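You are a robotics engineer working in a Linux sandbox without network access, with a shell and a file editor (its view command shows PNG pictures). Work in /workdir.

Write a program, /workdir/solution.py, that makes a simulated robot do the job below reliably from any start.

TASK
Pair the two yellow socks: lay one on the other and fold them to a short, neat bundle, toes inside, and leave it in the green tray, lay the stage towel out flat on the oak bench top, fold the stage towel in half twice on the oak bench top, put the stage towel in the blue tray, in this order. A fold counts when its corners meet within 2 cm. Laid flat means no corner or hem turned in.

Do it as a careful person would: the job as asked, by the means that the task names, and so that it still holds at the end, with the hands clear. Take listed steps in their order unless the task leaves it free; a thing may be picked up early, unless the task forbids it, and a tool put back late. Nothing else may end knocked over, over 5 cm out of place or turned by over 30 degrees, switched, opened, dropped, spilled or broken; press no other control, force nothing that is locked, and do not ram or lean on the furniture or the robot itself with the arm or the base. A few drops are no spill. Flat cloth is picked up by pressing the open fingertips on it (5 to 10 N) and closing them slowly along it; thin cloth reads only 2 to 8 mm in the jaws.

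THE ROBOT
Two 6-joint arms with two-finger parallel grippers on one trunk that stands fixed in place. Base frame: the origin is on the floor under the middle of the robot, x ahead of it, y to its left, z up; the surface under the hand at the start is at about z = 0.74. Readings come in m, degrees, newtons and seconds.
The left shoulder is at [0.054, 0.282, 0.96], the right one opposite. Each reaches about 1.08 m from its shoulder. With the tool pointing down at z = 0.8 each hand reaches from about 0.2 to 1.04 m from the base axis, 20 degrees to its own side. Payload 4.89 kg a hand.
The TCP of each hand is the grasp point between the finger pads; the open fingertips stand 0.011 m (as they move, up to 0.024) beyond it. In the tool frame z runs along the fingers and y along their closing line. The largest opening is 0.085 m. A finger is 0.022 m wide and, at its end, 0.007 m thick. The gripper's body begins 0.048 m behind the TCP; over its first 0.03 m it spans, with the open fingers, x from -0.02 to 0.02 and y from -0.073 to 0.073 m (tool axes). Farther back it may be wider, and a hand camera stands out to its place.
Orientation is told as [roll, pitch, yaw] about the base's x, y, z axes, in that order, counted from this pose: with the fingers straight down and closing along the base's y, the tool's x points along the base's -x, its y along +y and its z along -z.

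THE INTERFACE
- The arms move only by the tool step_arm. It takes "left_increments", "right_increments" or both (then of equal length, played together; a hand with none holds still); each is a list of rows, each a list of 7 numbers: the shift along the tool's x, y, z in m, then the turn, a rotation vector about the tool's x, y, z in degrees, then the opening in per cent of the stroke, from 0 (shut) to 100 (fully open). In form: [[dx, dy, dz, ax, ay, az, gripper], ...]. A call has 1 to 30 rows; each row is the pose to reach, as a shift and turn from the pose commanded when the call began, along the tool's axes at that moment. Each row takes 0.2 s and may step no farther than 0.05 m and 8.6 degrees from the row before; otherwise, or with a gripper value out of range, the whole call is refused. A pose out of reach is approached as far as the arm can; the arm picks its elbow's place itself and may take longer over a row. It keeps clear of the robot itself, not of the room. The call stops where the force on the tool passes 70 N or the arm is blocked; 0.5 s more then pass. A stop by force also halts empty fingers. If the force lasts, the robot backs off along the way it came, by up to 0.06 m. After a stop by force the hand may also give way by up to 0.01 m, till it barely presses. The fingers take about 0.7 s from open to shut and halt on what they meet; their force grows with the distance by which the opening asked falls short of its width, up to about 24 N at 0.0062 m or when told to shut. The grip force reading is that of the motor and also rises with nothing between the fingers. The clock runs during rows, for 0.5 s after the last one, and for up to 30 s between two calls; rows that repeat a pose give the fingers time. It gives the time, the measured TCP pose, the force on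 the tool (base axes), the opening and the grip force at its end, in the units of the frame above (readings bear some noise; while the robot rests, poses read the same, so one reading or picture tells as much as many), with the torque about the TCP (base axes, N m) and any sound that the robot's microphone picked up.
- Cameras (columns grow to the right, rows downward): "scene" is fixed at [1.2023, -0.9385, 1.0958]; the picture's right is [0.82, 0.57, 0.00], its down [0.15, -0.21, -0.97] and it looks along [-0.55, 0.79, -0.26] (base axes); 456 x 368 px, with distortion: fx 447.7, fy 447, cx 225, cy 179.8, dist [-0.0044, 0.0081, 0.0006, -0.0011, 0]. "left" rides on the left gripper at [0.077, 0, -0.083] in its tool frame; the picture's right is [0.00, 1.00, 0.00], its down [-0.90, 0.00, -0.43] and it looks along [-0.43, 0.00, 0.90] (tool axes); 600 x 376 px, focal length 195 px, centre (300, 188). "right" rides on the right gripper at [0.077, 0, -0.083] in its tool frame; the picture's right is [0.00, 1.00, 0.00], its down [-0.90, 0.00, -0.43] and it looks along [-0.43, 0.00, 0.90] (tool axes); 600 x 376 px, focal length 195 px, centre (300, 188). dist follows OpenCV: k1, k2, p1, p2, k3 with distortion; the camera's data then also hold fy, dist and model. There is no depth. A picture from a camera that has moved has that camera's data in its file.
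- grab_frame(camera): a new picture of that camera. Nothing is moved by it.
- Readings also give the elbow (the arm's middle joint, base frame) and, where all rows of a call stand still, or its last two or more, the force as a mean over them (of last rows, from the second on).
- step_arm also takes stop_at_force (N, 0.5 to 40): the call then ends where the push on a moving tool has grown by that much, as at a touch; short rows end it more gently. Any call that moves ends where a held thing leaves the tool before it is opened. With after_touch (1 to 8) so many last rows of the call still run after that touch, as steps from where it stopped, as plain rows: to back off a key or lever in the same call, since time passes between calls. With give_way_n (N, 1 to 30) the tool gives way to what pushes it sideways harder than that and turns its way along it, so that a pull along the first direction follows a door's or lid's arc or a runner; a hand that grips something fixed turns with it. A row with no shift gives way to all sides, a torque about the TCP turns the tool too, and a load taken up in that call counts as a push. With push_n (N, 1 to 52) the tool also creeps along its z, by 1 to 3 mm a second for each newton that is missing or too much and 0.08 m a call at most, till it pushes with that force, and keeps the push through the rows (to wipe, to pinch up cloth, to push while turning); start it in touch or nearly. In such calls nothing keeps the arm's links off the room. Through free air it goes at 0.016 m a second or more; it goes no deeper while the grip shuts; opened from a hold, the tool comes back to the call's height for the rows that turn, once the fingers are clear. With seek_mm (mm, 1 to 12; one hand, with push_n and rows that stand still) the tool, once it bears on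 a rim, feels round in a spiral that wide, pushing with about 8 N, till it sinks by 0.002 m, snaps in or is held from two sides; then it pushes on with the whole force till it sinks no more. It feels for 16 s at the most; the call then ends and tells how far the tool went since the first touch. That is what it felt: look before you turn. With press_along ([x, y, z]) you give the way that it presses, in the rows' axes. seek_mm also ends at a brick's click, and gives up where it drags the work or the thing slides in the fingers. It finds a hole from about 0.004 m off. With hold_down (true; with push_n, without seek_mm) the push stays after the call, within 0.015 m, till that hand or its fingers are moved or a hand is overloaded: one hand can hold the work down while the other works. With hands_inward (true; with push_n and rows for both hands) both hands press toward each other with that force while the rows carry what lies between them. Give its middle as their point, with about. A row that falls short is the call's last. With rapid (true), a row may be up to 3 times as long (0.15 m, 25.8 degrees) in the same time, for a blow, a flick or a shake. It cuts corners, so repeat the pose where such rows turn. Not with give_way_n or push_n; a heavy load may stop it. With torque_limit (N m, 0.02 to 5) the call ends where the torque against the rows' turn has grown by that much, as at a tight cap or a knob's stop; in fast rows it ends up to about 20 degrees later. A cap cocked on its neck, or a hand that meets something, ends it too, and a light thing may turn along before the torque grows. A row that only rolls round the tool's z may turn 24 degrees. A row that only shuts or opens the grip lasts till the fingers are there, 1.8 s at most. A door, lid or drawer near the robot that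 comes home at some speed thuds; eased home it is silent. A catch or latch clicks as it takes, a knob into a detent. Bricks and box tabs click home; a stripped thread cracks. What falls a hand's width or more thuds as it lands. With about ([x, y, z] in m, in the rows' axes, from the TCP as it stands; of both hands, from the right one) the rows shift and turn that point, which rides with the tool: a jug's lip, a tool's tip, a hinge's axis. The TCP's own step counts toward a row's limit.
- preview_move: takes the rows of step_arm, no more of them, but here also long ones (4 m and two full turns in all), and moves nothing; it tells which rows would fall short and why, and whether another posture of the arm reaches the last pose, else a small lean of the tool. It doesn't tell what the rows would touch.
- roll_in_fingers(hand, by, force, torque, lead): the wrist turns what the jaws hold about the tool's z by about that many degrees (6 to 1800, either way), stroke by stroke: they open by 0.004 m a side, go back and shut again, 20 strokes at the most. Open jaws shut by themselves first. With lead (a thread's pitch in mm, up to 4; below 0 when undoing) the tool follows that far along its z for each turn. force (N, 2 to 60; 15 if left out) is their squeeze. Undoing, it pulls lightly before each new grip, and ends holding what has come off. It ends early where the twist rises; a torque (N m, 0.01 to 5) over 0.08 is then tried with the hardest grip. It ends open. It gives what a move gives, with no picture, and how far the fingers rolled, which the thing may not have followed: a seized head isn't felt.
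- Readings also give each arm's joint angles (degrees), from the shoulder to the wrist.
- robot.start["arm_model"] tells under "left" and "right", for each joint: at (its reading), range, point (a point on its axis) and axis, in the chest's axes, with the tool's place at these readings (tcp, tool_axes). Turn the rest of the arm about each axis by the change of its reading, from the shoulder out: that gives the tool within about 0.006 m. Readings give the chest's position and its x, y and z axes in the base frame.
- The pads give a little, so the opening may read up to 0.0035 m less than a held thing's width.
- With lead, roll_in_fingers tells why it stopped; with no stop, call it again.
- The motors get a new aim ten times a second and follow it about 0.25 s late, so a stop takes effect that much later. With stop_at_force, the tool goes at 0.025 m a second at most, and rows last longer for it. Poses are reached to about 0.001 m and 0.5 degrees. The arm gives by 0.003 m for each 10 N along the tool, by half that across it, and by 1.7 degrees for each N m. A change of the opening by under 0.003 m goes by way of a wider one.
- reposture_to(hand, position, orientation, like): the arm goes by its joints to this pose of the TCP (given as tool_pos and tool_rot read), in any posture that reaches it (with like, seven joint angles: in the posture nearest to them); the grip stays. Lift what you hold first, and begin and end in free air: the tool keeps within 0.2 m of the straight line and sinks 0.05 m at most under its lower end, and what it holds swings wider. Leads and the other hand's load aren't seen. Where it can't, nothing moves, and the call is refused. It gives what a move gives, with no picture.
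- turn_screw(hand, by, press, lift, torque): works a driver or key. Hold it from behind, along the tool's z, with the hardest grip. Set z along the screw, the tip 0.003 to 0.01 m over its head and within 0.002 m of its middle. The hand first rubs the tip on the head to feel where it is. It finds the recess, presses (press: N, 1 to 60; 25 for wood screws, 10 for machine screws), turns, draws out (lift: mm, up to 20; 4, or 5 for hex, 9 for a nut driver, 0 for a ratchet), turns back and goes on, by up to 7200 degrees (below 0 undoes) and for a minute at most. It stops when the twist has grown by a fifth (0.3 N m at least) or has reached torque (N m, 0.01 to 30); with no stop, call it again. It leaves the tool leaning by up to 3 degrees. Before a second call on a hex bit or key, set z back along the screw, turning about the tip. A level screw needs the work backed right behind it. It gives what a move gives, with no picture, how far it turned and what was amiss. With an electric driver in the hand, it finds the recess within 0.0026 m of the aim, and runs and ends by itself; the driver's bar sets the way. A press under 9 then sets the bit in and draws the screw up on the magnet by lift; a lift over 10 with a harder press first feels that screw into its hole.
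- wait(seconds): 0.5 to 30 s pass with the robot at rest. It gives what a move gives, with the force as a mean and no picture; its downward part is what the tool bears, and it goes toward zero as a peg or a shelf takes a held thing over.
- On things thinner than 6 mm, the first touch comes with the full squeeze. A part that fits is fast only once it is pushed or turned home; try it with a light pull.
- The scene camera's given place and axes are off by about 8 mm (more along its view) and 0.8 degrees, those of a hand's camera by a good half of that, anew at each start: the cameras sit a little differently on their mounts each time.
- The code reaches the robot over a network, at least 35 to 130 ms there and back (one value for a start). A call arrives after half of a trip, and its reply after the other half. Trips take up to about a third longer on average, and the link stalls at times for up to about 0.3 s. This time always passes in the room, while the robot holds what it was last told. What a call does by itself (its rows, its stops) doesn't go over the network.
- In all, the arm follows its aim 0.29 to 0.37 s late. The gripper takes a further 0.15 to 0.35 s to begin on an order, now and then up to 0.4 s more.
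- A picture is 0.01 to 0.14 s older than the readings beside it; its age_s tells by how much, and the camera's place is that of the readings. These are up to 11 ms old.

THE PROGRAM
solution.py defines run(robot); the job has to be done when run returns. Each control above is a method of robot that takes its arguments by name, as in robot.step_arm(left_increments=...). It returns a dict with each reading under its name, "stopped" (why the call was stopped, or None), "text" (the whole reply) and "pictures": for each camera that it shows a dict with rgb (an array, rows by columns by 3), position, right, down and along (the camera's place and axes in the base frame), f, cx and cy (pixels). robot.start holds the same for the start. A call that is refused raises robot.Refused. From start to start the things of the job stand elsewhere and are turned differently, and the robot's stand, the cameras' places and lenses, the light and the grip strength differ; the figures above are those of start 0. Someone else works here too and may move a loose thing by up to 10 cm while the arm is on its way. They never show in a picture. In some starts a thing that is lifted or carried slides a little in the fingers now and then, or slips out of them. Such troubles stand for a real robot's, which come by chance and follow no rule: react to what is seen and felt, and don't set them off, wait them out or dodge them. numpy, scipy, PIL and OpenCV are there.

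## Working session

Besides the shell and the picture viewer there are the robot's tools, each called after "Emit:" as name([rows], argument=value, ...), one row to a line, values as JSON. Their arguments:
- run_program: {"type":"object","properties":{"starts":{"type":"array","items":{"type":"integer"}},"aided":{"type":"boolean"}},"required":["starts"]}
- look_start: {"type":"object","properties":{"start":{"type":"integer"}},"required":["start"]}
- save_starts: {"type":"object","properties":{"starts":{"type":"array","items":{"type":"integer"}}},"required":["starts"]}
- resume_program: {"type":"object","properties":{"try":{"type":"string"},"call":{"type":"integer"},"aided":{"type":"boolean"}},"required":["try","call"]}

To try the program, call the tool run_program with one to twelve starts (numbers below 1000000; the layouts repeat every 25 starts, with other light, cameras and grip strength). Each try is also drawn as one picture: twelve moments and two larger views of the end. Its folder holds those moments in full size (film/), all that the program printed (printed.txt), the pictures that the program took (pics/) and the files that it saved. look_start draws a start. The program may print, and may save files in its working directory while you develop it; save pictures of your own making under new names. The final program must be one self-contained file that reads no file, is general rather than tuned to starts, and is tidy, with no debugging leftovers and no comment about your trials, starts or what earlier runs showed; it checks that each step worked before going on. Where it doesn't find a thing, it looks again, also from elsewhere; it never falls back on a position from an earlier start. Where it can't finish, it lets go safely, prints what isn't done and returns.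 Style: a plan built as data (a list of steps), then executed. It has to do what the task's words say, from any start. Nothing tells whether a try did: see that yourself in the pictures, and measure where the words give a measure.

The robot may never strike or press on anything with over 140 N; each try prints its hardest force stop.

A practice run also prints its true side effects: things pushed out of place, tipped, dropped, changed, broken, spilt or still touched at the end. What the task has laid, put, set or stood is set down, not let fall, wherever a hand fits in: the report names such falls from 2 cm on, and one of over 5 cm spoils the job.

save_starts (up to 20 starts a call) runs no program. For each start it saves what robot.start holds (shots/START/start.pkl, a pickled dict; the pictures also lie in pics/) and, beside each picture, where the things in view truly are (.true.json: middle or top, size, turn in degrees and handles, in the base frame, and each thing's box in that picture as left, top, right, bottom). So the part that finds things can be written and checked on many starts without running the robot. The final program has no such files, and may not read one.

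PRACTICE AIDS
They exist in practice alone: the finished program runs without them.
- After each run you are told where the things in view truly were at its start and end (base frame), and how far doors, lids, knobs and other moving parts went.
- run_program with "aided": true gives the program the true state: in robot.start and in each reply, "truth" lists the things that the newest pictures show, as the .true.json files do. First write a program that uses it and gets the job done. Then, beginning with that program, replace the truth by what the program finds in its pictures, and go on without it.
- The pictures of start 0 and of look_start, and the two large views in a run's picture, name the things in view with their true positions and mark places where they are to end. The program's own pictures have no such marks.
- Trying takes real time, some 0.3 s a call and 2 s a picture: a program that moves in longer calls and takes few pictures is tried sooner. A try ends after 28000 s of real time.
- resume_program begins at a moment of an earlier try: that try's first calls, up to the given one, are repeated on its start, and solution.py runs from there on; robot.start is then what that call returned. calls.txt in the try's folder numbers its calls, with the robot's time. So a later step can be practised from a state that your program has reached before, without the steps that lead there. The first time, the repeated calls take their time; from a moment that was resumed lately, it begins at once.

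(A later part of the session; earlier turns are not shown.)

```bash
cd /workdir/dev; sed -n 1,330p job.py
```

```text
# ---------------------------------------------------------------- the boxes

GOOD, ROUGH, BAD = "good", "rough", "bad"
BOXES = {"blue": ("right", "blue", 0.035, 0.045), "green": ("right", "green", 0.035, 0.022),
         "basket": ("left", "grey", 0.07, 0.1)}


def box_in(place, name, picture):
    hand, colour, height, least = BOXES[name]
    return find_box(picture, place.cameras[hand], colour, height, least)


def find_boxes(place):
    """Finds the trays and the basket, and learns the cameras' colours and mounts on the way."""
    sources = {}
    for x, aside, z in ((0.8, 0.37, 1.22), (0.72, 0.47, 1.25), (0.8, 0.25, 1.15)):
        place.arms.move({hand: Pose((x, aside * LEFTWARD[hand]), z) for hand in HANDS}, {"rows": 1})
        for hand in {BOXES[name][0] for name in BOXES if name not in sources}:
            picture = place.picture(hand)
            place.cameras[hand].learn_colours(picture)
            sources |= {name: picture for name in BOXES
                        if BOXES[name][0] == hand and name not in sources and box_in(place, name, picture)}
        if len(sources) == len(BOXES):
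            break
    else:
        raise Setback("a tray or the basket is not in sight")
    place.boxes = {name: box_in(place, name, picture) for name, picture in sources.items()}
    place.middle = np.mean(free_strip(place))
    for hand in HANDS:
        for x in (0.76, 0.68, 0.84):
            place.go_over(hand, (x, place.middle), 0.25, gap=FULL_GAP)
            if place.cameras[hand].learn_mount(place.picture(hand)):
                break
    place.boxes = {name: box_in(place, name, picture) or place.boxes[name] for name, picture in sources.items()}
    for hand, x in (("right", 0.62), ("left", 0.65)):
        if place.front is None:
            place.go_over(hand, (x, place.middle), 0.25)
            place.front = find_front(place.picture(hand), place.cameras[hand], place.middle)
    log("front", place.front)  # dev
    log({n: (b.centre, b.half * 2, heading(b.axes[0])) for n, b in place.boxes.items()}, [c.shift for c in place.cameras.values()])  # dev


def free_strip(place):
    """How far to the left the free strip between the trays and the basket begins and ends."""
    return (max(place.boxes[name].point(a, 1)[1] for name in ("blue", "green") for a in (-1, 1)),
            min(place.boxes["basket"].point(a, -1)[1] for a in (-1, 1)))


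def boxes_known(place):
    return GOOD if len(place.boxes) == len(BOXES) and place.front else BAD


def box_again(place, name):
    """Looks whether a box still stands where it did; what the hand holds may hide it."""
    known, hand = place.boxes[name], BOXES[name][0]
    for height in (None, 0.55):
        if height:
            pose = place.arms.pose[hand]
            place.arms.move({hand: pose.but(xy=(min(pose.xy[0], 0.78), pose.xy[1]), z=BENCH + height - 0.1)}, {"rows": 1})
        box = box_in(place, name, place.picture(hand))
        log("box again", name, box and (box.centre - known.centre, box.half - known.half))  # dev
        if box and np.abs(box.half - known.half).max() < 0.009:
            if dist(box.centre, known.centre) > 0.015:
                place.boxes[name] = box
            break
    return place.boxes[name]


def draw_basket(place):
    """Draws the basket a little nearer by its wall if the right hand could not work in its near corner."""
    arms = place.arms
    arms.move(*place.rise(), {"left": Pose((0.8, place.boxes["basket"].centre[1]), 1.22), "right": place.parked("right")}, {"rows": 1})
    basket = box_again(place, "basket")
    toward = ARM_BASE["right"] - basket.point(-1, -1)
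    shift = unit(toward) * min(np.linalg.norm(toward) - 0.845, 0.04)
    log("basket", np.linalg.norm(toward))  # dev
    if shift @ unit(toward) < 0.012:
        return
    held = Pose(basket.point(-0.55, -1, -0.003), basket.top - 0.022, 180 + heading(basket.axes[0]))
    there = held.but(xy=held.xy + shift)
    arms.move({"left": held.but(z=0.86, gap=0.045)}, {"left": held.but(gap=0.045), "pace": 0.02}, {"left": held, "rows": 5}, {"rows": 2})
    if not arms.holds("left"):
        raise Setback("the basket's wall was missed")
    arms.move({"left": there, "pace": 0.01}, {"rows": 1}, {"left": there.but(gap=0.04), "rows": 3}, {"rows": 2},
              {"left": there.but(z=0.87, gap=0.04)})
    basket.centre = basket.centre + shift


def stow(place, grip, length, name, sense, thickness):
    """Lifts a pinched packet, draws it in over a tray's side wall (sense 1 is leftward) and lays it down."""
    arms, tray, start = place.arms, place.boxes[name], grip.shut
    hang, high = length - grip.bite.inset, BENCH + length + 0.03
    turn = wrap(heading(tray.axes[1] * sense) - heading(grip.out))
    pose = Pose(tray.point(0, 1, 0.12), high, start.side + turn)
    lifts = ((0.27, BENCH + 0.02 + 0.5 * hang), (0.5, BENCH + 0.02 + 0.87 * hang), (0.7, high))
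    arms.move(*[{"right": start.but(xy=start.xy - grip.out * hang * back, z=z), "pace": 0.03} for back, z in lifts],
              {"right": pose}, {"rows": 1})
    tray = box_again(place, name)
    inward = tray.axes[1] * sense
    wall, end = tray.point(0, -sense), tray.centre + inward * (length / 2 - 0.003 - grip.bite.inset)
    path = ((wall - inward * 0.03, BENCH + 0.025 + hang), (wall + inward * 0.28 * hang, tray.top + 0.55 * hang),
            (end - inward * 0.22 * hang, tray.top + 0.015), (end, BENCH + 0.005 + thickness))
    arms.move({"right": pose.but(xy=wall - inward * 0.05)},
              *[{"right": pose.but(xy=xy, z=z), "pace": 0.025} for xy, z in path])
    place.unpinch({"right": inward}, grip.bite.inset + 0.017)
    place.expect(tray.centre, 0.28, BENCH + thickness)


def lies_in(tray, outline):
    return tray.outside(outline).max() < 0.008


# ---------------------------------------------------------------- the socks

SOCK_AREA = cv2.contourArea(np.float32(Sock.SHAPE))
SOCK_HOLDS, HOLLOW = ((0.016, 0.041), (0.288, 0.175)), 116
TOE, TOE_RADIUS, TOE_BED = np.array([0.303, 0.148]), 0.035, np.array([0.088, 0.005])


def see_flat_socks(place, count):
    top, cloth = place.find("socks", 0.003)
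    socks = sorted(find_socks(top, count), key=lambda sock: sock.outline()[:, 0].mean())
    log("socks", [(s.origin, s.turn, s.mirror, s.misfit) for s in socks], top.area(cloth) / SOCK_AREA)  # dev
    if len(socks) < count:
        raise Setback("the socks do not lie flat")
    return top, cloth, socks


def toe_fold(place, sock):
    """The best grip on the toe, and the pose in which it lays the toe on the leg; None if there is no room."""
    crease, normal = sock.point((TOE + TOE_BED) / 2), unit(sock.point(TOE) - sock.point(TOE_BED))
    options = []
    for hand, angle in product(HANDS, (45, 25, 65)):
        out = sock.way(angle)
        turn = 2 * wrap(heading(normal) - heading(out))
        grip = place.best((Grip(hand, sock.point(TOE) + out * TOE_RADIUS, out, Bite(0.04, 0.055, roll), flip)
                           for roll, flip in product((8, 4), (1, -1))), 180 - turn / 2)
        if grip:
            xy = grip.shut.xy - 2 * normal * ((grip.shut.xy - crease) @ normal)
            goal = in_reach(hand, Pose(xy, BENCH + 0.016, grip.open.side + turn))
            if overreach(hand, goal) < 0.002 and abs(goal.side - arm_heading(hand, xy) - 180) < 165:
                cost = np.linalg.norm(grip.open.lean) + 0.4 * np.linalg.norm(goal.lean) + 0.4 * abs(angle - 45)
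                options.append((cost, grip, goal.but(lean=(0, 0)), way(heading(out) + turn + 180)))
    return min(options, key=lambda option: option[0])[1:] if options else None


def sock_grips(place, sock):
    """Grips for both hands on a sock's hollow side, by cuff and toe; None where there is no room."""
    holds = sorted(SOCK_HOLDS, key=lambda own: -sock.point(own)[1])
    return [place.best((Grip(hand, sock.point(own) + shift * unit(sock.point((0.15, 0.1)) - sock.point(own)),
                             sock.way(HOLLOW), Bite(0.02, 0.035, 6 - 100 * shift), flip)
                        for flip, shift in product((1, -1), (0.0, 0.012))), 180 + 90 * LEFTWARD[hand])
            for hand, own in zip(HANDS, holds)]


def sock_path(grips, upper, lower):
    """The hands' poses that lift the upper sock till it hangs, and those that lay it down heel first."""
    def over(sock, back, height):
        out = sock.way(HOLLOW)
        return {grip.hand: Pose(sock.point((grip.edge - upper.origin) @ upper.axes.T) - out * (0.034 + back),
                                BENCH + height, facing(grip.shut, out)) for grip in grips}

    return ([over(upper, 0.02, 0.06), over(upper, 0.06, 0.13), over(upper, 0.085, 0.18), over(lower, 0.145, 0.18)],
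            [over(lower, 0.145 * (1 - np.cos(t)), 0.009 + 0.125 * np.sin(t)) for t in np.radians(range(90, -1, -18))])


def stacking_effort(place, upper, lower):
    """How far the hands must lean to lay the one sock on the other, and more if the toes would then be hemmed in."""
    grips = sock_grips(place, upper)
    if None in grips:
        return np.inf
    lean = max(np.linalg.norm(in_reach(hand, pose, most=60).lean)
               for path in sock_path(grips, upper, lower) for leg in path for hand, pose in leg.items())
    return np.inf if lean > 50 else lean + (0 if toe_fold(place, lower) else 30)


def stack_socks(place):
    """Takes one sock by cuff and toe, lets it hang, and lays it on the other."""
    for nudges_left in (3, 2, 1, 0):
        place.expect((0.81, place.middle), 0.54)
        top, cloth, socks = see_flat_socks(place, 2)
        effort, (upper, lower) = min(((stacking_effort(place, *order), order) for order in (socks, socks[::-1])),
                                     key=lambda option: option[0])
        log("effort", effort, upper is socks[0])  # dev
        if effort == np.inf:
            raise Setback("no room to take either sock")
        if toe_fold(place, lower) or not nudges_left:
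            break
        spot = lower.point((0.045, 0.0))
        place.nudge(spot, unit(spot - lower.point((0.175, 0.045))) * 0.025, BENCH + 0.003)
    grips = sock_grips(place, upper)
    place.hover(*grips, z=0.88)
    place.confirm(grips[1], "socks", top, cloth)
    place.pinch(grips, BENCH + 0.002, 0.0011)
    lift, lay = sock_path(grips, upper, lower)
    place.arms.move(*lift, {"rows": 2})
    place.arms.move(*lay, pace=0.025)
    place.unpinch({hand: lower.way(HOLLOW) for hand in HANDS}, 0.05)
    place.pair = lower
    place.expect((0.81, place.middle), 0.54)


def socks_stacked(place):
    top, cloth = place.find("socks", 0.003)
    spread = top.area(cloth) / SOCK_AREA
    log("stacked", spread)  # dev
    return GOOD if 0.85 < spread < 1.4 else BAD


def turn_over(place, hand, goal, out, opening):
    """Carries the held end over in an arc, like a page, and leaves it there."""
    start = place.arms.pose[hand]
    arc = [(start.toward(goal, (1 - np.cos(t)) / 2), np.sin(t)) for t in np.radians([25, 50, 75, 100, 125, 150, 180])]
    place.arms.move(*[{hand: pose.but(z=pose.z + 0.3 * dist(start.xy, goal.xy) * lift)} for pose, lift in arc], pace=0.03)
    place.release({hand: out}, opening, 0.04, 0.004)


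def fold_toes(place):
    """Folds both feet back along the legs."""
    top, cloth = place.find("socks", 0.003)
    pair = next(iter(find_socks(top, 1, place.pair.mirror)), None)
    fold = pair and toe_fold(place, pair)
    if not fold:
        raise Setback("no way to take the toes")
    grip, goal, out = fold
    place.pair = pair
    place.hover(grip)
    place.confirm(grip, "socks", top, cloth)
    place.pinch([grip], BENCH + 0.002, 0.003 if place.wary else 0.0011)
    place.expect(pair.point((0.14, 0.03)), 0.32, BENCH + 0.01)
    turn_over(place, grip.hand, goal, out, 0.02)


def see_pair(place):
    """The outline of the folded pair in the leg's own axes, which are brought to where the cuffs now are."""
    top, cloth = place.find("socks", 0.003)
    pair, outline = place.pair, top.outline(parts_of(cloth)[0])
    own = (outline - pair.origin) @ pair.axes.T
    cuff = own[own[:, 0] < own[:, 0].min() + 0.03]
    shift = np.array([cuff[:, 0].min(), (cuff[:, 1].min() + cuff[:, 1].max()) / 2])
    pair.origin = pair.point(shift)
    log("pair", shift, (own - shift).min(0), (own - shift).max(0), top.area(cloth))  # dev
    return top, cloth, own - shift


def toes_folded(place):
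    length, width = np.ptp(see_pair(place)[2], axis=0)
    return GOOD if length < 0.28 and width < 0.17 else BAD


def far_end(own, across):
    band = own[np.abs(own[:, 1] - across) < 0.006]
    return band[band[:, 0].argmax()]


def fold_heels(place):
    """Folds the heel end over the toes, first drawing the pair within reach of the hand that serves the tray."""
    top, cloth, own = see_pair(place)
    pair, end = place.pair, far_end(own, 0.015)
    draw = min(np.arange(0, 0.13, 0.02), key=lambda d: max(dist(pair.point((0.09 + d, 0)), ARM_BASE["right"]), 0.96))
    hand = min(HANDS, key=lambda h: max(dist(pair.point((u + draw, 0)), ARM_BASE[h]) for u in (0.0, end[0])))
    grip = place.best((Grip(hand, pair.point(end), pair.way(20), Bite(0.04, 0.06, roll), flip)
                       for roll, flip in product((12, 6), (1, -1))), 180)
    if not grip:
        raise Setback("no way to take the heels")
    place.hover(grip)
    place.confirm(grip, "socks", top, cloth)
    place.pinch([grip], BENCH + 0.004, 0.0055 if place.wary else 0.0011)
    held = place.arms.pose[hand]
    if draw:
        place.arms.move({hand: held.but(xy=held.xy + pair.way(0) * (draw + 0.005))}, pace=0.02)
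    place.expect(pair.point((0.08 + draw, 0)), 0.28, BENCH + 0.015)
    turn_over(place, hand, Pose(pair.point((0.04 + draw, 0)), BENCH + 0.028, facing(held, pair.way(175))), pair.way(175), 0.028)


def socks_bundled(place):
    length, width = np.ptp(see_pair(place)[2], axis=0)
    return GOOD if length < 0.16 and width < 0.15 else BAD


def stow_bundle(place):
    """Takes the bundle by its closed end and lays it in the green tray."""
    top, cloth, own = see_pair(place)
    pair = place.pair
    end = far_end(own, np.mean(own[own[:, 0] > own[:, 0].max() - 0.03, 1]))
    grip = place.best((Grip("right", pair.point(end), pair.way(0), Bite(0.045, 0.065, roll), flip)
                       for roll, flip in product((12, 6), (1, -1))), 180)
    if not grip:
        raise Setback("no way to take the bundle")
    place.hover(grip)
    place.confirm(grip, "socks", top, cloth)
    place.pinch([grip], BENCH + 0.004, 0.005, 9.0)
    stow(place, grip, end[0], "green", np.sign(grip.out[1]), 0.026)


def bundle_stowed(place):
    top, cloth = place.find("socks", 0.003)
    outline = top.outline(cloth)
    log("bundle", 2 * Box(outline, 0).half, place.boxes["green"].outside(outline).max())  # dev
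    return GOOD if lies_in(place.boxes["green"], outline) else BAD


# ---------------------------------------------------------------- the towel

HEM_BITE = Bite(0.028, 0.04, 6)
HALF_LENGTH = TOWEL_LENGTH / 2
Hold = namedtuple("Hold", "beside bite side lean short", defaults=(0.0, 0.0))


def see_sheet(place):
    sheet = Sheet(*place.find("towel", 0.012))
    log("sheet", sheet.corners, "sides", sheet.sides, "size", sheet.size, "blunt", sheet.bluntness, "area", sheet.area)  # dev
    return sheet


def short_edge(place, kind, floor):
    """A view of the towel, and the open corners at the ends of a short edge: for the left hand and for the right."""
    basket = place.boxes["basket"]
    for offset, height in (((-0.01, -0.05), 0.42), ((0.04, 0.0), 0.48), ((0.02, -0.12), 0.4)):
        place.expect((basket.centre if kind == "heap" else np.array([0.81, place.middle])) + offset, height, floor)
        top, cloth = place.find(kind, 0.012)
        corners = find_corners(top, cloth, towel_in(top, "oak")[1])
        log("corners", [(c.xy, c.score, c.mirror, heading(c.long)) for c in corners])  # dev
        pairs = [(a, b) for a, b in product(corners, corners)
                 if a.mirror < b.mirror and 0.2 < dist(a.xy, b.xy) < 0.32 and -30 < heading(a.xy - b.xy) < 140
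                 and min(a.short @ unit(b.xy - a.xy), b.short @ unit(a.xy - b.xy)) > 0.7]
        if pairs:
            return top, cloth, max(pairs, key=lambda pair: pair[0].score + pair[1].score)
```

```bash
cd /workdir/dev; sed -n 330,660p job.py; cat socksee.py
```

```text
            return top, cloth, max(pairs, key=lambda pair: pair[0].score + pair[1].score)
    raise Setback("no two corners of the towel lie open")


def corner_grip(place, hand, corner, skews, nods):
    """A grip on the long edge beside a corner that clears the boxes, or None."""
    for skew in skews:
        grip = place.best((Grip(hand, corner.xy + corner.long * 0.014, way(heading(-corner.short) + skew), bite,
                                LEFTWARD[hand], -corner.long * nod)
                           for bite, nod in product((HEM_BITE, Bite(0.028, 0.037, 3)), nods)), 90)
        if grip:
            log("grip", hand, grip.room(place.boxes.values()), grip.open.lean, grip.bite, skew)  # dev
            return grip
    return None


def corner_grips(place, corners, skews):
    """Grips for both hands, the left one leaning so far that its arm keeps well clear of the right one; or None."""
    right = corner_grip(place, "right", corners[1], skews, (0, 8))
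    for nods in ((0, 12, 24), (12, 24), (24,)):
        left = right and corner_grip(place, "left", corners[0], skews, nods)
        if left and place.arms.reaches(*[{"left": left.open.but(xy=left.open.xy - (0, 0.025), z=z),
                                          "right": right.open.but(z=z)} for z in (0.87, 0.81, 0.75)]):
            return [left, right]
    return None


def shift_towel(place, heart, corners, floor):
    """Takes the towel by its middle and slides it to where the hands have room at those corners."""
    ends, basket = np.array([corner.xy for corner in corners]), place.boxes["basket"]
    if place.towel_out:
        shift = (0.8, place.middle) - ends.mean(axis=0)
    else:
        own, free = (ends - basket.centre) @ basket.axes.T, basket.half - (0.088, 0.07)
        shift = (np.maximum(-free - own.min(axis=0), 0) - np.maximum(own.max(axis=0) - free, 0)) @ basket.axes
    inward = unit(sum(corner.long for corner in corners))
    shift = unit(shift + 0.002 * inward) * np.clip(1.4 * np.linalg.norm(shift), 0.03, 0.09)
    pose = Pose(heart + inward * 0.01, floor, 180 + wrap(heading(inward) - 90, 180), gap=0.075)
    log("shift", heart, shift)  # dev
    place.slide("left", pose, shift)


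def take_corners(place):
    """Pinches the towel by both ends of a short edge, first sliding it away from walls that leave no room."""
    arms = place.arms
    kind, floor = ("towel", BENCH + 0.002) if place.towel_out else ("heap", BENCH + 0.007)
    for skews in ((0,), (0, -15, 15), (0, -15, 15), (0, -15, 15, -28)):
        top, cloth, corners = short_edge(place, kind, floor)
        grips = corner_grips(place, corners, skews)
        if grips:
            break
        shift_towel(place, top.grid[cloth].mean(axis=0), corners, floor)
    else:
        raise Setback("no room to take the towel")
    arms.move(*place.rise(), {"left": grips[0].open.but(z=0.87), "right": arms.pose["right"].but(side=grips[1].open.side)})
    place.hover(*grips, z=0.87)
    place.confirm(grips[1], kind, top, cloth)
    place.pinch(grips, floor, 0.0011)


def spread_towel(place):
    """Lets the towel hang from a short edge before the bench, and draws it up over the front edge."""
    arms, width = place.arms, TOWEL_WIDTH - 2 * HEM_BITE.inset + 0.004
    take_corners(place)
    middle, turn = (arms.pose["left"].xy + arms.pose["right"].xy) / 2, heading(arms.pose["left"].xy - arms.pose["right"].xy)
    front, lane = place.front, np.mean(free_strip(place))

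    def both(x, y, height, angle=90.0):
        return {h: Pose((x, y) + LEFTWARD[h] * way(angle) * width / 2, BENCH + height, 90 + angle) for h in HANDS}

    arms.move({h: arms.pose[h].but(z=0.84) for h in HANDS}, both(*middle - (0.1, 0.03), 0.31, turn + (90 - turn) / 3),
              both(front + 0.045, (2 * middle[1] + lane) / 3 - 0.02, 0.46, 90 - (90 - turn) / 4.5),
              both(front - 0.055, lane, 0.46), {"rows": 2})
    place.towel_out = True
    place.expect((front + 0.24, lane), 0.44, lengthwise=True)
    end = both(front + TOWEL_LENGTH + 0.012, lane, 0.004)
    for hand, pose in end.items():
        swept = pose.but(xy=pose.xy + (0, 0.035 * LEFTWARD[hand]), gap=0.02)
        pose.lean = in_reach(hand, swept, way(heading(pose.xy - ARM_BASE[hand]) / 2), 45).lean
    arms.move(both(front - 0.055, lane, 0.1), both(front + 0.195, lane, 0.064),
              {h: p.but(xy=p.xy - (0.03, 0), z=p.z + 0.015) for h, p in end.items()}, {**end, "pace": 0.02}, pace=0.035)
    place.release({hand: way(90 * LEFTWARD[hand]) for hand in HANDS}, 0.018, 0.035)


def towel_flat(place):
    sheet = see_sheet(place)
    excess = sheet.excess(TOWEL_LENGTH, TOWEL_WIDTH)
    whole = np.abs(excess).max() < 0.018 and sheet.area > 0.95 * TOWEL_LENGTH * TOWEL_WIDTH
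    return GOOD if whole and sheet.corners[:, 0].min() > place.front + 0.009 else BAD


def corners_near(place, guesses, out, layers):
    """The corners at both ends of an edge, as each hand's camera sees its own from close by."""
    corners, across = {}, unit(guesses["left"] - guesses["right"])
    for hand, guess in guesses.items():
        top = place.view(hand, guess, 0.1, BENCH + 0.004 * layers)
        parts = parts_of(place.cloth_in(top, "towel"))
        if not parts:
            raise Setback("a corner of the towel is not in sight")
        outline = top.outline(parts[0])
        corners[hand] = np.array(sharpened(outline, outline[(outline @ (out + across * LEFTWARD[hand])).argmax()]), float)
        log("corner", hand, corners[hand], "off", corners[hand] - guess)  # dev
    return corners


def take_edge(place, corners, out, holds, layers):
    """Pinches an edge of the towel with both hands, each beside its corner."""
    def grips_at(corners):
        across = unit(corners["right"] - corners["left"])
        grips = [place.best((Grip(h, corners[h] + across * LEFTWARD[h] * hold.beside, out, hold.bite, flip, across * hold.lean)
                             for flip in (1, -1)), hold.side) for h, hold in holds.items()]
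        if None in grips:
            raise Setback("no room to take the towel's edge")
        return grips

    grips = grips_at(corners)
    place.arms.move(*place.rise(), {g.hand: g.open.but(xy=g.open.xy + (0, 0.13 * LEFTWARD[g.hand]), z=0.9) for g in grips},
                    {g.hand: g.open.but(z=0.85) for g in grips}, {"rows": 1})
    seen = corners_near(place, corners, out, layers)
    if max(dist(seen[h], corners[h]) for h in HANDS) < 0.025:
        grips = grips_at(seen)
    elif place.wary:
        raise Setback("the towel has been moved")
    place.pinch(grips, BENCH + 0.001 + 0.001 * layers, 0.0011)
    return grips


def peel(place, grips):
    """Lifts a pinched edge a little, and lays it back if one of its layers has stayed behind."""
    arms = place.arms
    low = {grip.hand: arms.pose[grip.hand] for grip in grips}
    arms.move({grip.hand: low[grip.hand].but(xy=low[grip.hand].xy - grip.out * 0.035, z=BENCH + 0.065) for grip in grips},
              {"rows": 1}, pace=0.02)
    for grip in grips:
        top = place.view(grip.hand, grip.edge, 0.05, BENCH + 0.004)
        vacated = top.seen & (np.linalg.norm(top.grid - grip.edge + grip.out * 0.008, axis=-1) < 0.012)
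        log("peel", grip.hand, place.cloth_in(top, "towel")[vacated].sum(), vacated.sum())  # dev
        if place.cloth_in(top, "towel")[vacated].sum() > 0.4 * vacated.sum():
            arms.move({hand: pose.but(z=pose.z + 0.004) for hand, pose in low.items()}, pace=0.02)
            place.unpinch({grip.hand: grip.out for grip in grips}, 0.06)
            raise Setback("a layer has stayed behind")


class Bar:
    """Both hands with an edge stretched between them, moved as one."""

    def __init__(self, arms, holds):
        left, right = (arms.pose[hand] for hand in HANDS)
        self.holds, self.width = holds, dist(left.xy, right.xy) - 0.002
        self.middle, self.turn = (left.xy + right.xy) / 2, heading(left_of(right.xy - left.xy))
        self.sides = {hand: facing(arms.pose[hand], way(self.turn)) - self.turn for hand in HANDS}

    def at(self, middle, height, turn):
        leftward = way(turn + 90)
        return {h: Pose(middle + leftward * LEFTWARD[h] * self.width / 2, BENCH + height, self.sides[h] + turn, -leftward * hold.lean)
                for h, hold in self.holds.items()}


def fold_ahead(place, bar, drawn, turn, length, layers, aside=0.0):
    """Draws the held edge back to that spot, sees how far the opposite edge has followed, and lays the one on the other.

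    That distance tells how long the tabs are that stick out of the fingers. A second, steeper look refines it.
    """
    arms, holds, ahead, leftward = place.arms, bar.holds, way(turn), way(turn + 90)
    arms.move(*[bar.at(drawn + ahead * along * length, height * length, turn)
                for along, height in ((0.1, 0.14), (0, 0.12), (0, 0.12), (0.12, 0.2), (0.26, 0.31), (0.26, 0.31))], pace=0.025)
    hands = {hand: pose.xy for hand, pose in bar.at(drawn, 0, turn).items()}
    corners = {h: hands[h] + ahead * (length - 0.03) + leftward * LEFTWARD[h] * holds[h].beside for h in HANDS}
    for stretch in ((0, 0.3, 0.55, 0.55, 0.55), (0.75, 0.9, 1)):
        corners = corners_near(place, corners, ahead, layers)
        tabs = {h: float(np.clip(length - 0.006 - (corners[h] - hands[h]) @ ahead, 0.012, 0.06)) for h in HANDS}
        log("tabs", tabs)  # dev
        turn = heading(left_of(corners["right"] - corners["left"]))
        middle = sum(corners[h] + way(turn + 90) * (aside - LEFTWARD[h] * holds[h].beside) for h in HANDS) / 2
        goal = {h: pose.but(xy=pose.xy - way(turn) * (tabs[h] + holds[h].short))
                for h, pose in bar.at(middle, 0.013 + 0.007 * layers, turn).items()}
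        peak = {h: pose.but(xy=(hands[h] + pose.xy) / 2, z=BENCH + 0.46 * dist(hands[h], pose.xy)) for h, pose in goal.items()}
        arms.move(*[{h: peak[h].toward(goal[h], t).but(z=peak[h].toward(goal[h], t * t).z) for h in HANDS} for t in stretch],
                  pace=0.025)
    peek(place, "held")  # dev
    place.unpinch({hand: way(turn) for hand in HANDS}, max(tabs.values()) + 0.03)
    peek(place, "released")  # dev
    after = corners_near(place, corners, ahead, 2 * layers + 1)  # dev
    log("RESULT", layers, {h: [tabs[h], (after[h] - corners[h]) @ ahead, (after[h] - corners[h]) @ leftward] for h in HANDS})  # dev
    arms.move({h: p.but(xy=p.xy + (0, 0.12 * LEFTWARD[h]), z=0.9) for h, p in arms.pose.items()})
    place.expect(middle - ahead * length / 4, 0.33, BENCH + 0.002 + 0.005 * layers)


def halve_towel(place):
    """Takes the near edge, draws the towel to the front of the bench, and lays that edge on the far one.

    It goes down a little to the left, since the upper half will take the shorter way round the second fold.
    """
    sheet = see_sheet(place)
    corners = {"left": sheet.corners[3], "right": sheet.corners[0]}
    holds = {h: Hold(0.022, Bite(0.024, 0.024 + np.clip(corner[0] - place.front - 0.006, 0.006, 0.014), 6), 180 - 90 * LEFTWARD[h])
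             for h, corner in corners.items()}
    take_edge(place, corners, -sheet.axes[0], holds, 1)
    bar, ahead = Bar(place.arms, holds), sheet.axes[0]
    fold_ahead(place, bar, bar.middle - ahead * max(bar.middle[0] - place.front + 0.125, 0.09), heading(ahead), TOWEL_LENGTH, 1, 0.009)


def towel_halved(place):
    excess = see_sheet(place).excess(HALF_LENGTH, TOWEL_WIDTH)
    return GOOD if excess.max() < 0.03 else BAD


def press_first_fold(place):
    corners = see_sheet(place).corners
    place.press(corners[3], corners[0], 2)


def quarter_towel(place):
    """Takes the right edge of the halved towel and lays it on the left one."""
    sheet = see_sheet(place)
    holds = {"left": Hold(0.03, Bite(0.036, 0.05, 10), 180, lean=22, short=0.002),
             "right": Hold(0.022, Bite(0.035, 0.05, 12), 180, short=0.009)}
    grips = take_edge(place, {"left": sheet.corners[0], "right": sheet.corners[1]}, -sheet.axes[1], holds, 2)
    bar = Bar(place.arms, holds)
    peel(place, grips)
    draw = np.clip(min(sheet.centre[1] + 0.06, bar.middle[1] - free_strip(place)[0] - 0.05), 0.03, 0.09)
    fold_ahead(place, bar, bar.middle - sheet.axes[1] * draw, heading(sheet.axes[1]), TOWEL_WIDTH, 2)


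def towel_quartered(place):
    excess = see_sheet(place).excess(HALF_LENGTH, TOWEL_WIDTH / 2)
    return GOOD if excess.max() < 0.035 else BAD


def press_second_fold(place):
    corners = see_sheet(place).corners
    place.press(corners[0], corners[1], 4)


def stow_towel(place):
    """Takes the packet by its four hems, which keeps the corners together, swings it round on the bench
    and draws it over the wall of the blue tray."""
    top, cloth = place.find("towel", 0.012)
    sheet, heart = Sheet(top, cloth), top.grid[cloth].mean(axis=0)
    grip = place.best((Grip("right", sheet.far_edge(heart), sheet.axes[0], Bite(0.04, 0.055, roll), flip)
                       for roll, flip in product((18, 13, 8), (1, -1))), 270)
    if not grip:
        raise Setback("no way to take the folded towel")
    place.go_over("right", place.boxes["blue"].centre, 0.42)
    tray = box_again(place, "blue")
    place.hover(grip)
    place.confirm(grip, "towel", top, cloth)
    place.pinch([grip], BENCH + 0.002, 0.003)
    peel(place, [grip])
    inward, wall = -tray.axes[1], tray.point(0, 1)
    first, last, lean = heading(grip.out), heading(inward), grip.shut.lean @ left_of(grip.out)

    def held(xy, height, turn, back):
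        return {"right": Pose(xy, BENCH + height, grip.shut.side + turn - first, way(turn + 90) * lean - way(turn) * back)}

    pivots = np.linspace(grip.shut.xy - grip.out * 0.11, (tray.centre[0], heart[1] - 0.07), 7)
    place.arms.move(*[held(pivot + way(turn) * 0.105, 0.055, turn, 15)
                      for pivot, turn in zip(pivots, np.linspace(first, last, 7))], pace=0.02)
    end = tray.half[1] + HALF_LENGTH / 2 - grip.bite.inset
    path = ((-0.04, 0.075, 30), (0.03, 0.1, 30), (0.09, 0.135, 30), (0.14, 0.135, 30), (end - 0.03, 0.075, 25), (end, 0.024, 10))
    place.arms.move(*[held(wall + inward * depth, height, last, back) for depth, height, back in path], pace=0.02)
    place.unpinch({"right": inward}, grip.bite.inset + 0.017)
    place.expect(tray.centre, 0.28, BENCH + 0.019)


def towel_stowed(place):
    sheet = see_sheet(place)
    return GOOD if lies_in(place.boxes["blue"], sheet.outline) else BAD


# ---------------------------------------------------------------- the plan

# A step whose check fails is done again only if it is repeatable. One that builds on the last step checks that
# one again before it is retried.
Step = namedtuple("Step", "name action check repeatable builds_on_last", defaults=(False, False))

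PLAN = [
    Step("find the trays and the basket", find_boxes, boxes_known, repeatable=True),
    Step("lay one sock on the other", stack_socks, socks_stacked, repeatable=True),
    Step("fold the toes in", fold_toes, toes_folded, repeatable=True),
    Step("fold the socks to a bundle", fold_heels, socks_bundled),
    Step("put the bundle in the green tray", stow_bundle, bundle_stowed),
    Step("bring the basket within reach", draw_basket, boxes_known),
    Step("lay the towel out flat", spread_towel, towel_flat, repeatable=True),
    Step("fold the towel in half", halve_towel, towel_halved, builds_on_last=True),
    Step("press the first fold", press_first_fold, towel_halved),
    Step("fold the towel in half again", quarter_towel, towel_quartered),
    Step("press the second fold", press_second_fold, towel_quartered),
    Step("put the towel in the blue tray", stow_towel, towel_stowed),
]
TRIES = 4


def guarded(place, name, *calls):
    """What the last call returns; None, with the trouble printed, if one of them fails."""
    try:
        return [call(place) for call in calls][-1]
    except (Setback, place.robot.Refused) as trouble:
        print(f"{name}: {trouble}")
        log("TROUBLE", name, trouble)  # dev
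        return None


def run(robot):
    place, index, tries = Workplace(robot), 0, [0] * len(PLAN)
    while index < len(PLAN) and tries[index] < TRIES:
        step = PLAN[index]
        tag(step.action.__name__)  # dev
        place.wary = tries[index] == 0
        tries[index] += 1
        verdict = guarded(place, step.name, step.action, step.check)
        log("VERDICT", step.name, verdict)  # dev
        if verdict == GOOD:
            index += 1
            continue
        if verdict is None:
            guarded(place, "let go", Workplace.let_go)
        elif not step.repeatable:
            break
        if step.builds_on_last and guarded(place, step.name, PLAN[index - 1].check) != GOOD:
            index -= 1
    if index < len(PLAN):
        print("Not done:", "; ".join(step.name for step in PLAN[index:]))
    guarded(place, "stand back", Workplace.stand_back)

# ---------------------------------------------------------------- socks

class Sock:
    """A sock lying flat. Its own axes start mid-cuff and run down the leg and toward the hollow side."""

    SHAPE = np.array([[0, -41], [190, -43], [220, -31], [245, -6], [337, 124], [336, 166], [315, 182], [262, 169],
                      [192, 66], [170, 52], [140, 44], [0, 41]]) / 1000

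    def __init__(self, origin, turn, mirror):
        self.origin, self.turn, self.mirror = np.array(origin, float), turn, mirror
        self.axes = np.array([way(turn), way(turn + 90 * mirror)])
        self.misfit = 0.0

    def point(self, own):
        return self.origin + np.asarray(own) @ self.axes

    def way(self, own_heading):
        return way(own_heading) @ self.axes

    def outline(self):
        return self.point(self.SHAPE)

    def reversed(self):
        """The same bend with cuff and toe exchanged."""
        return Sock(self.point((0.32, 0.176)), heading(self.way(235)), -self.mirror)


def signed_distance(top, mask):
    inside, outside = (cv2.distanceTransform(m.astype(np.uint8), cv2.DIST_L2, 5) for m in (mask, ~mask))
    return (outside - inside + np.where(mask, 0.5, -0.5)) * top.cell


def settle_sock(top, distance, sock):
    """Shifts and turns a sock's outline until it lies on the edge of the yellow."""
    shape = np.vstack([Sock.SHAPE, Sock.SHAPE[:1]])
    rim = np.concatenate([np.linspace(a, b, int(dist(a, b) / 0.005), endpoint=False) for a, b in zip(shape, shape[1:])])

    def misses(p):
        points = Sock(p[:2], p[2] * 300, sock.mirror).point(rim)
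        return top.at(distance, points) * (top.at(top.seen, points) > 0.99)

    fit = least_squares(misses, [*sock.origin, sock.turn / 300], loss="cauchy", f_scale=0.003, diff_step=1e-4)
    best = Sock(fit.x[:2], fit.x[2] * 300, sock.mirror)
    best.misfit = float(np.minimum(np.abs(fit.fun), 0.008).mean())
    return best


def find_socks(top, count, mirror=None):
    """The flat socks that fit the yellow best; mirror is the way they bend, if that is known."""
    mask = top.coloured("sock")
    distance = signed_distance(top, mask)
    evidence, step, socks = np.where(top.seen, mask * 2.0 - 1, 0).astype(np.float32), 3, []
    size = int(0.23 / (top.cell * step))
    for _ in range(count):
        small = cv2.blur(evidence, (step, step))[::step, ::step]
        best = (0.0, None)
        for bend, turn in product((1, -1), range(0, 360, 5)):
            middle = Sock((0, 0), turn, bend).point((0.175, 0.06))
            corners = Sock(-middle, turn, bend).outline()[:, ::-1] / (top.cell * step) + size
            stencil = cv2.fillPoly(np.zeros((2 * size + 1,) * 2, np.float32), [np.int32(corners * 16)], 1.0, shift=4)
            score = cv2.filter2D(small, -1, stencil / stencil.sum(), borderType=cv2.BORDER_CONSTANT)
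            if score.max() > best[0]:
                spot = top.origin + np.array(np.unravel_index(score.argmax(), score.shape)) * top.cell * step
                best = (score.max(), Sock(spot - middle, turn, bend))
        if best[0] < 0.55:
            break
        sock = min((settle_sock(top, distance, s) for s in (best[1], best[1].reversed()) if mirror in (None, s.mirror)),
                   key=lambda s: s.misfit)
        evidence[top.filled(sock.outline())] = -0.3
        socks.append(sock)
    return socks
```

```bash
cd /workdir; ls; ls tries 2>/dev/null | tail -30; cat dev/lg.sh; cat dev/cv.py; cat dev/stub.py; cat dev/mk.sh; cat dev/x1.py
```

```text
__pycache__
dev
pics
runs
shots
solution.py
start0
view
#!/bin/sh
# lg.sh dir [from-pattern] : condensed log
awk -v p="${2:-==}" '$0~p{f=1} f' /workdir/runs/$1/log.txt | grep -v '^look' | awk '/TRUE/{k=$0; if(k==a||k==b) next; b=a; a=k} {print}' | sed -e 's/ e\[[^]]*\]//g' -e 's/\([[ -]\)0\./\1./g' | cut -c1-260
# cv.py out cols half cell z globs : top views centred on the cloth
exec(open('/workdir/dev/ld.py').read())
out,cols,half,cell,z=sys.argv[1],int(sys.argv[2]),float(sys.argv[3]),float(sys.argv[4]),float(sys.argv[5])
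ims=[];L=[]
for f in files(*sys.argv[6:]):
    p,c=get(f); ctr=np.array(p['focus'][0])
    t=TopView(p,c,[(ctr[0]-.2,ctr[0]+.2),(ctr[1]-.2,ctr[1]+.2)],z,.004)
    m=parts_of(towel_in(t,'oak')[0] if 'towel' in f or 'press' in f else t.coloured('sock'))
    if m: g=t.grid[m[0]]; ctr=(g.min(0)+g.max(0))/2
    t=TopView(p,c,[(ctr[0]-half,ctr[0]+half),(ctr[1]-half,ctr[1]+half)],z,cell); im=pic(t)
    im=np.clip(255*(im/np.percentile(im,99.5))**1.7,0,255).astype(np.uint8)
    for x in np.arange(.5,1.2,.05):
        for y in np.arange(-.8,.7,.05): cv2.drawMarker(im,tuple(map(int,px(t,(x,y)))),(255,60,0),0,3)
    ims.append(im); L.append(lab(f)+' %.2f %.2f'%tuple(ctr))
show(ims,cols,out,L)
# stub.py runs... : writes xs.py with what the program knew in those runs (for resumed experiments)
import sys,glob,pickle,ast,re
K={}
for r in [d for a in sys.argv[1:] for d in sorted(glob.glob('/workdir/runs/'+a))]:
    L=open(r+'/log.txt').read().split('\n')
    line=[l for l in L if l.startswith("{'")][0]; i=line.index('} ')+1
    boxes=ast.literal_eval(line[:i]); front=float([l for l in L if l.startswith('front')][0].split()[1])
    cams={}
    for h in ('left','right'):
        p=pickle.load(open(sorted(glob.glob(r+f'/v*_{h}_*.pkl'))[-1],'rb')); cams[h]=(p['shift'].tolist(),p['oak'].tolist())
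    K[int(r.split('start')[-1])]=(boxes,front,cams)
open('/workdir/dev/xs.py','w').write('\nKNOWN = '+repr(K)+'''
def known(robot):
    place = Workplace(robot); boxes, place.front, cams = KNOWN[start_no()]
    for n, (c, s, a) in boxes.items():
        A = np.array([way(a), way(a + 90)])
        place.boxes[n] = Box([c + (np.array(s) / 2 * q) @ A for q in ((1, 1), (1, -1), (-1, -1), (-1, 1))], BOXES[n][2])
    for h, (s, o) in cams.items(): place.cameras[h].shift, place.cameras[h].oak = np.array(s), np.array(o)
    place.middle = np.mean(free_strip(place))
    for h in HANDS:
        if place.arms.pose[h].gap < 0.002: place.arms.pose[h].gap = 0.0
    return place
''')
#!/bin/sh
cd /workdir/dev; cat head.py motion.py vision.py socksee.py towelsee.py prim.py job.py devkit.py "$@" > ../solution.py; python3 -m py_compile ../solution.py

def clear_socks(place):
    place.expect((0.81, place.middle), 0.54)
    top, cloth, socks = see_flat_socks(place, 2)
    for sock in socks:
        own = (0.15, 0.044)
        hand = min(HANDS, key=lambda h: dist(sock.point(own), ARM_BASE[h]))
        grip = place.best((Grip(hand, sock.point(own), sock.way(90), Bite(0.025, 0.04, 6), flip) for flip in (1, -1)), 180)
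        place.hover(grip)
        place.pinch([grip], BENCH + 0.002, 0.0, 9.0)
        p = place.arms.pose[hand].but(lean=(0, 0))
        place.arms.move({hand: p.but(z=0.9, xy=p.xy - (0.06, 0))}, {hand: p.but(xy=(0.38, p.xy[1]), z=0.95)})
        place.arms.move({hand: place.arms.pose[hand].but(gap=0.05), "rows": 3})

def towel_only():
    PLAN[1:5] = [Step("clear", clear_socks, lambda place: GOOD)]
```

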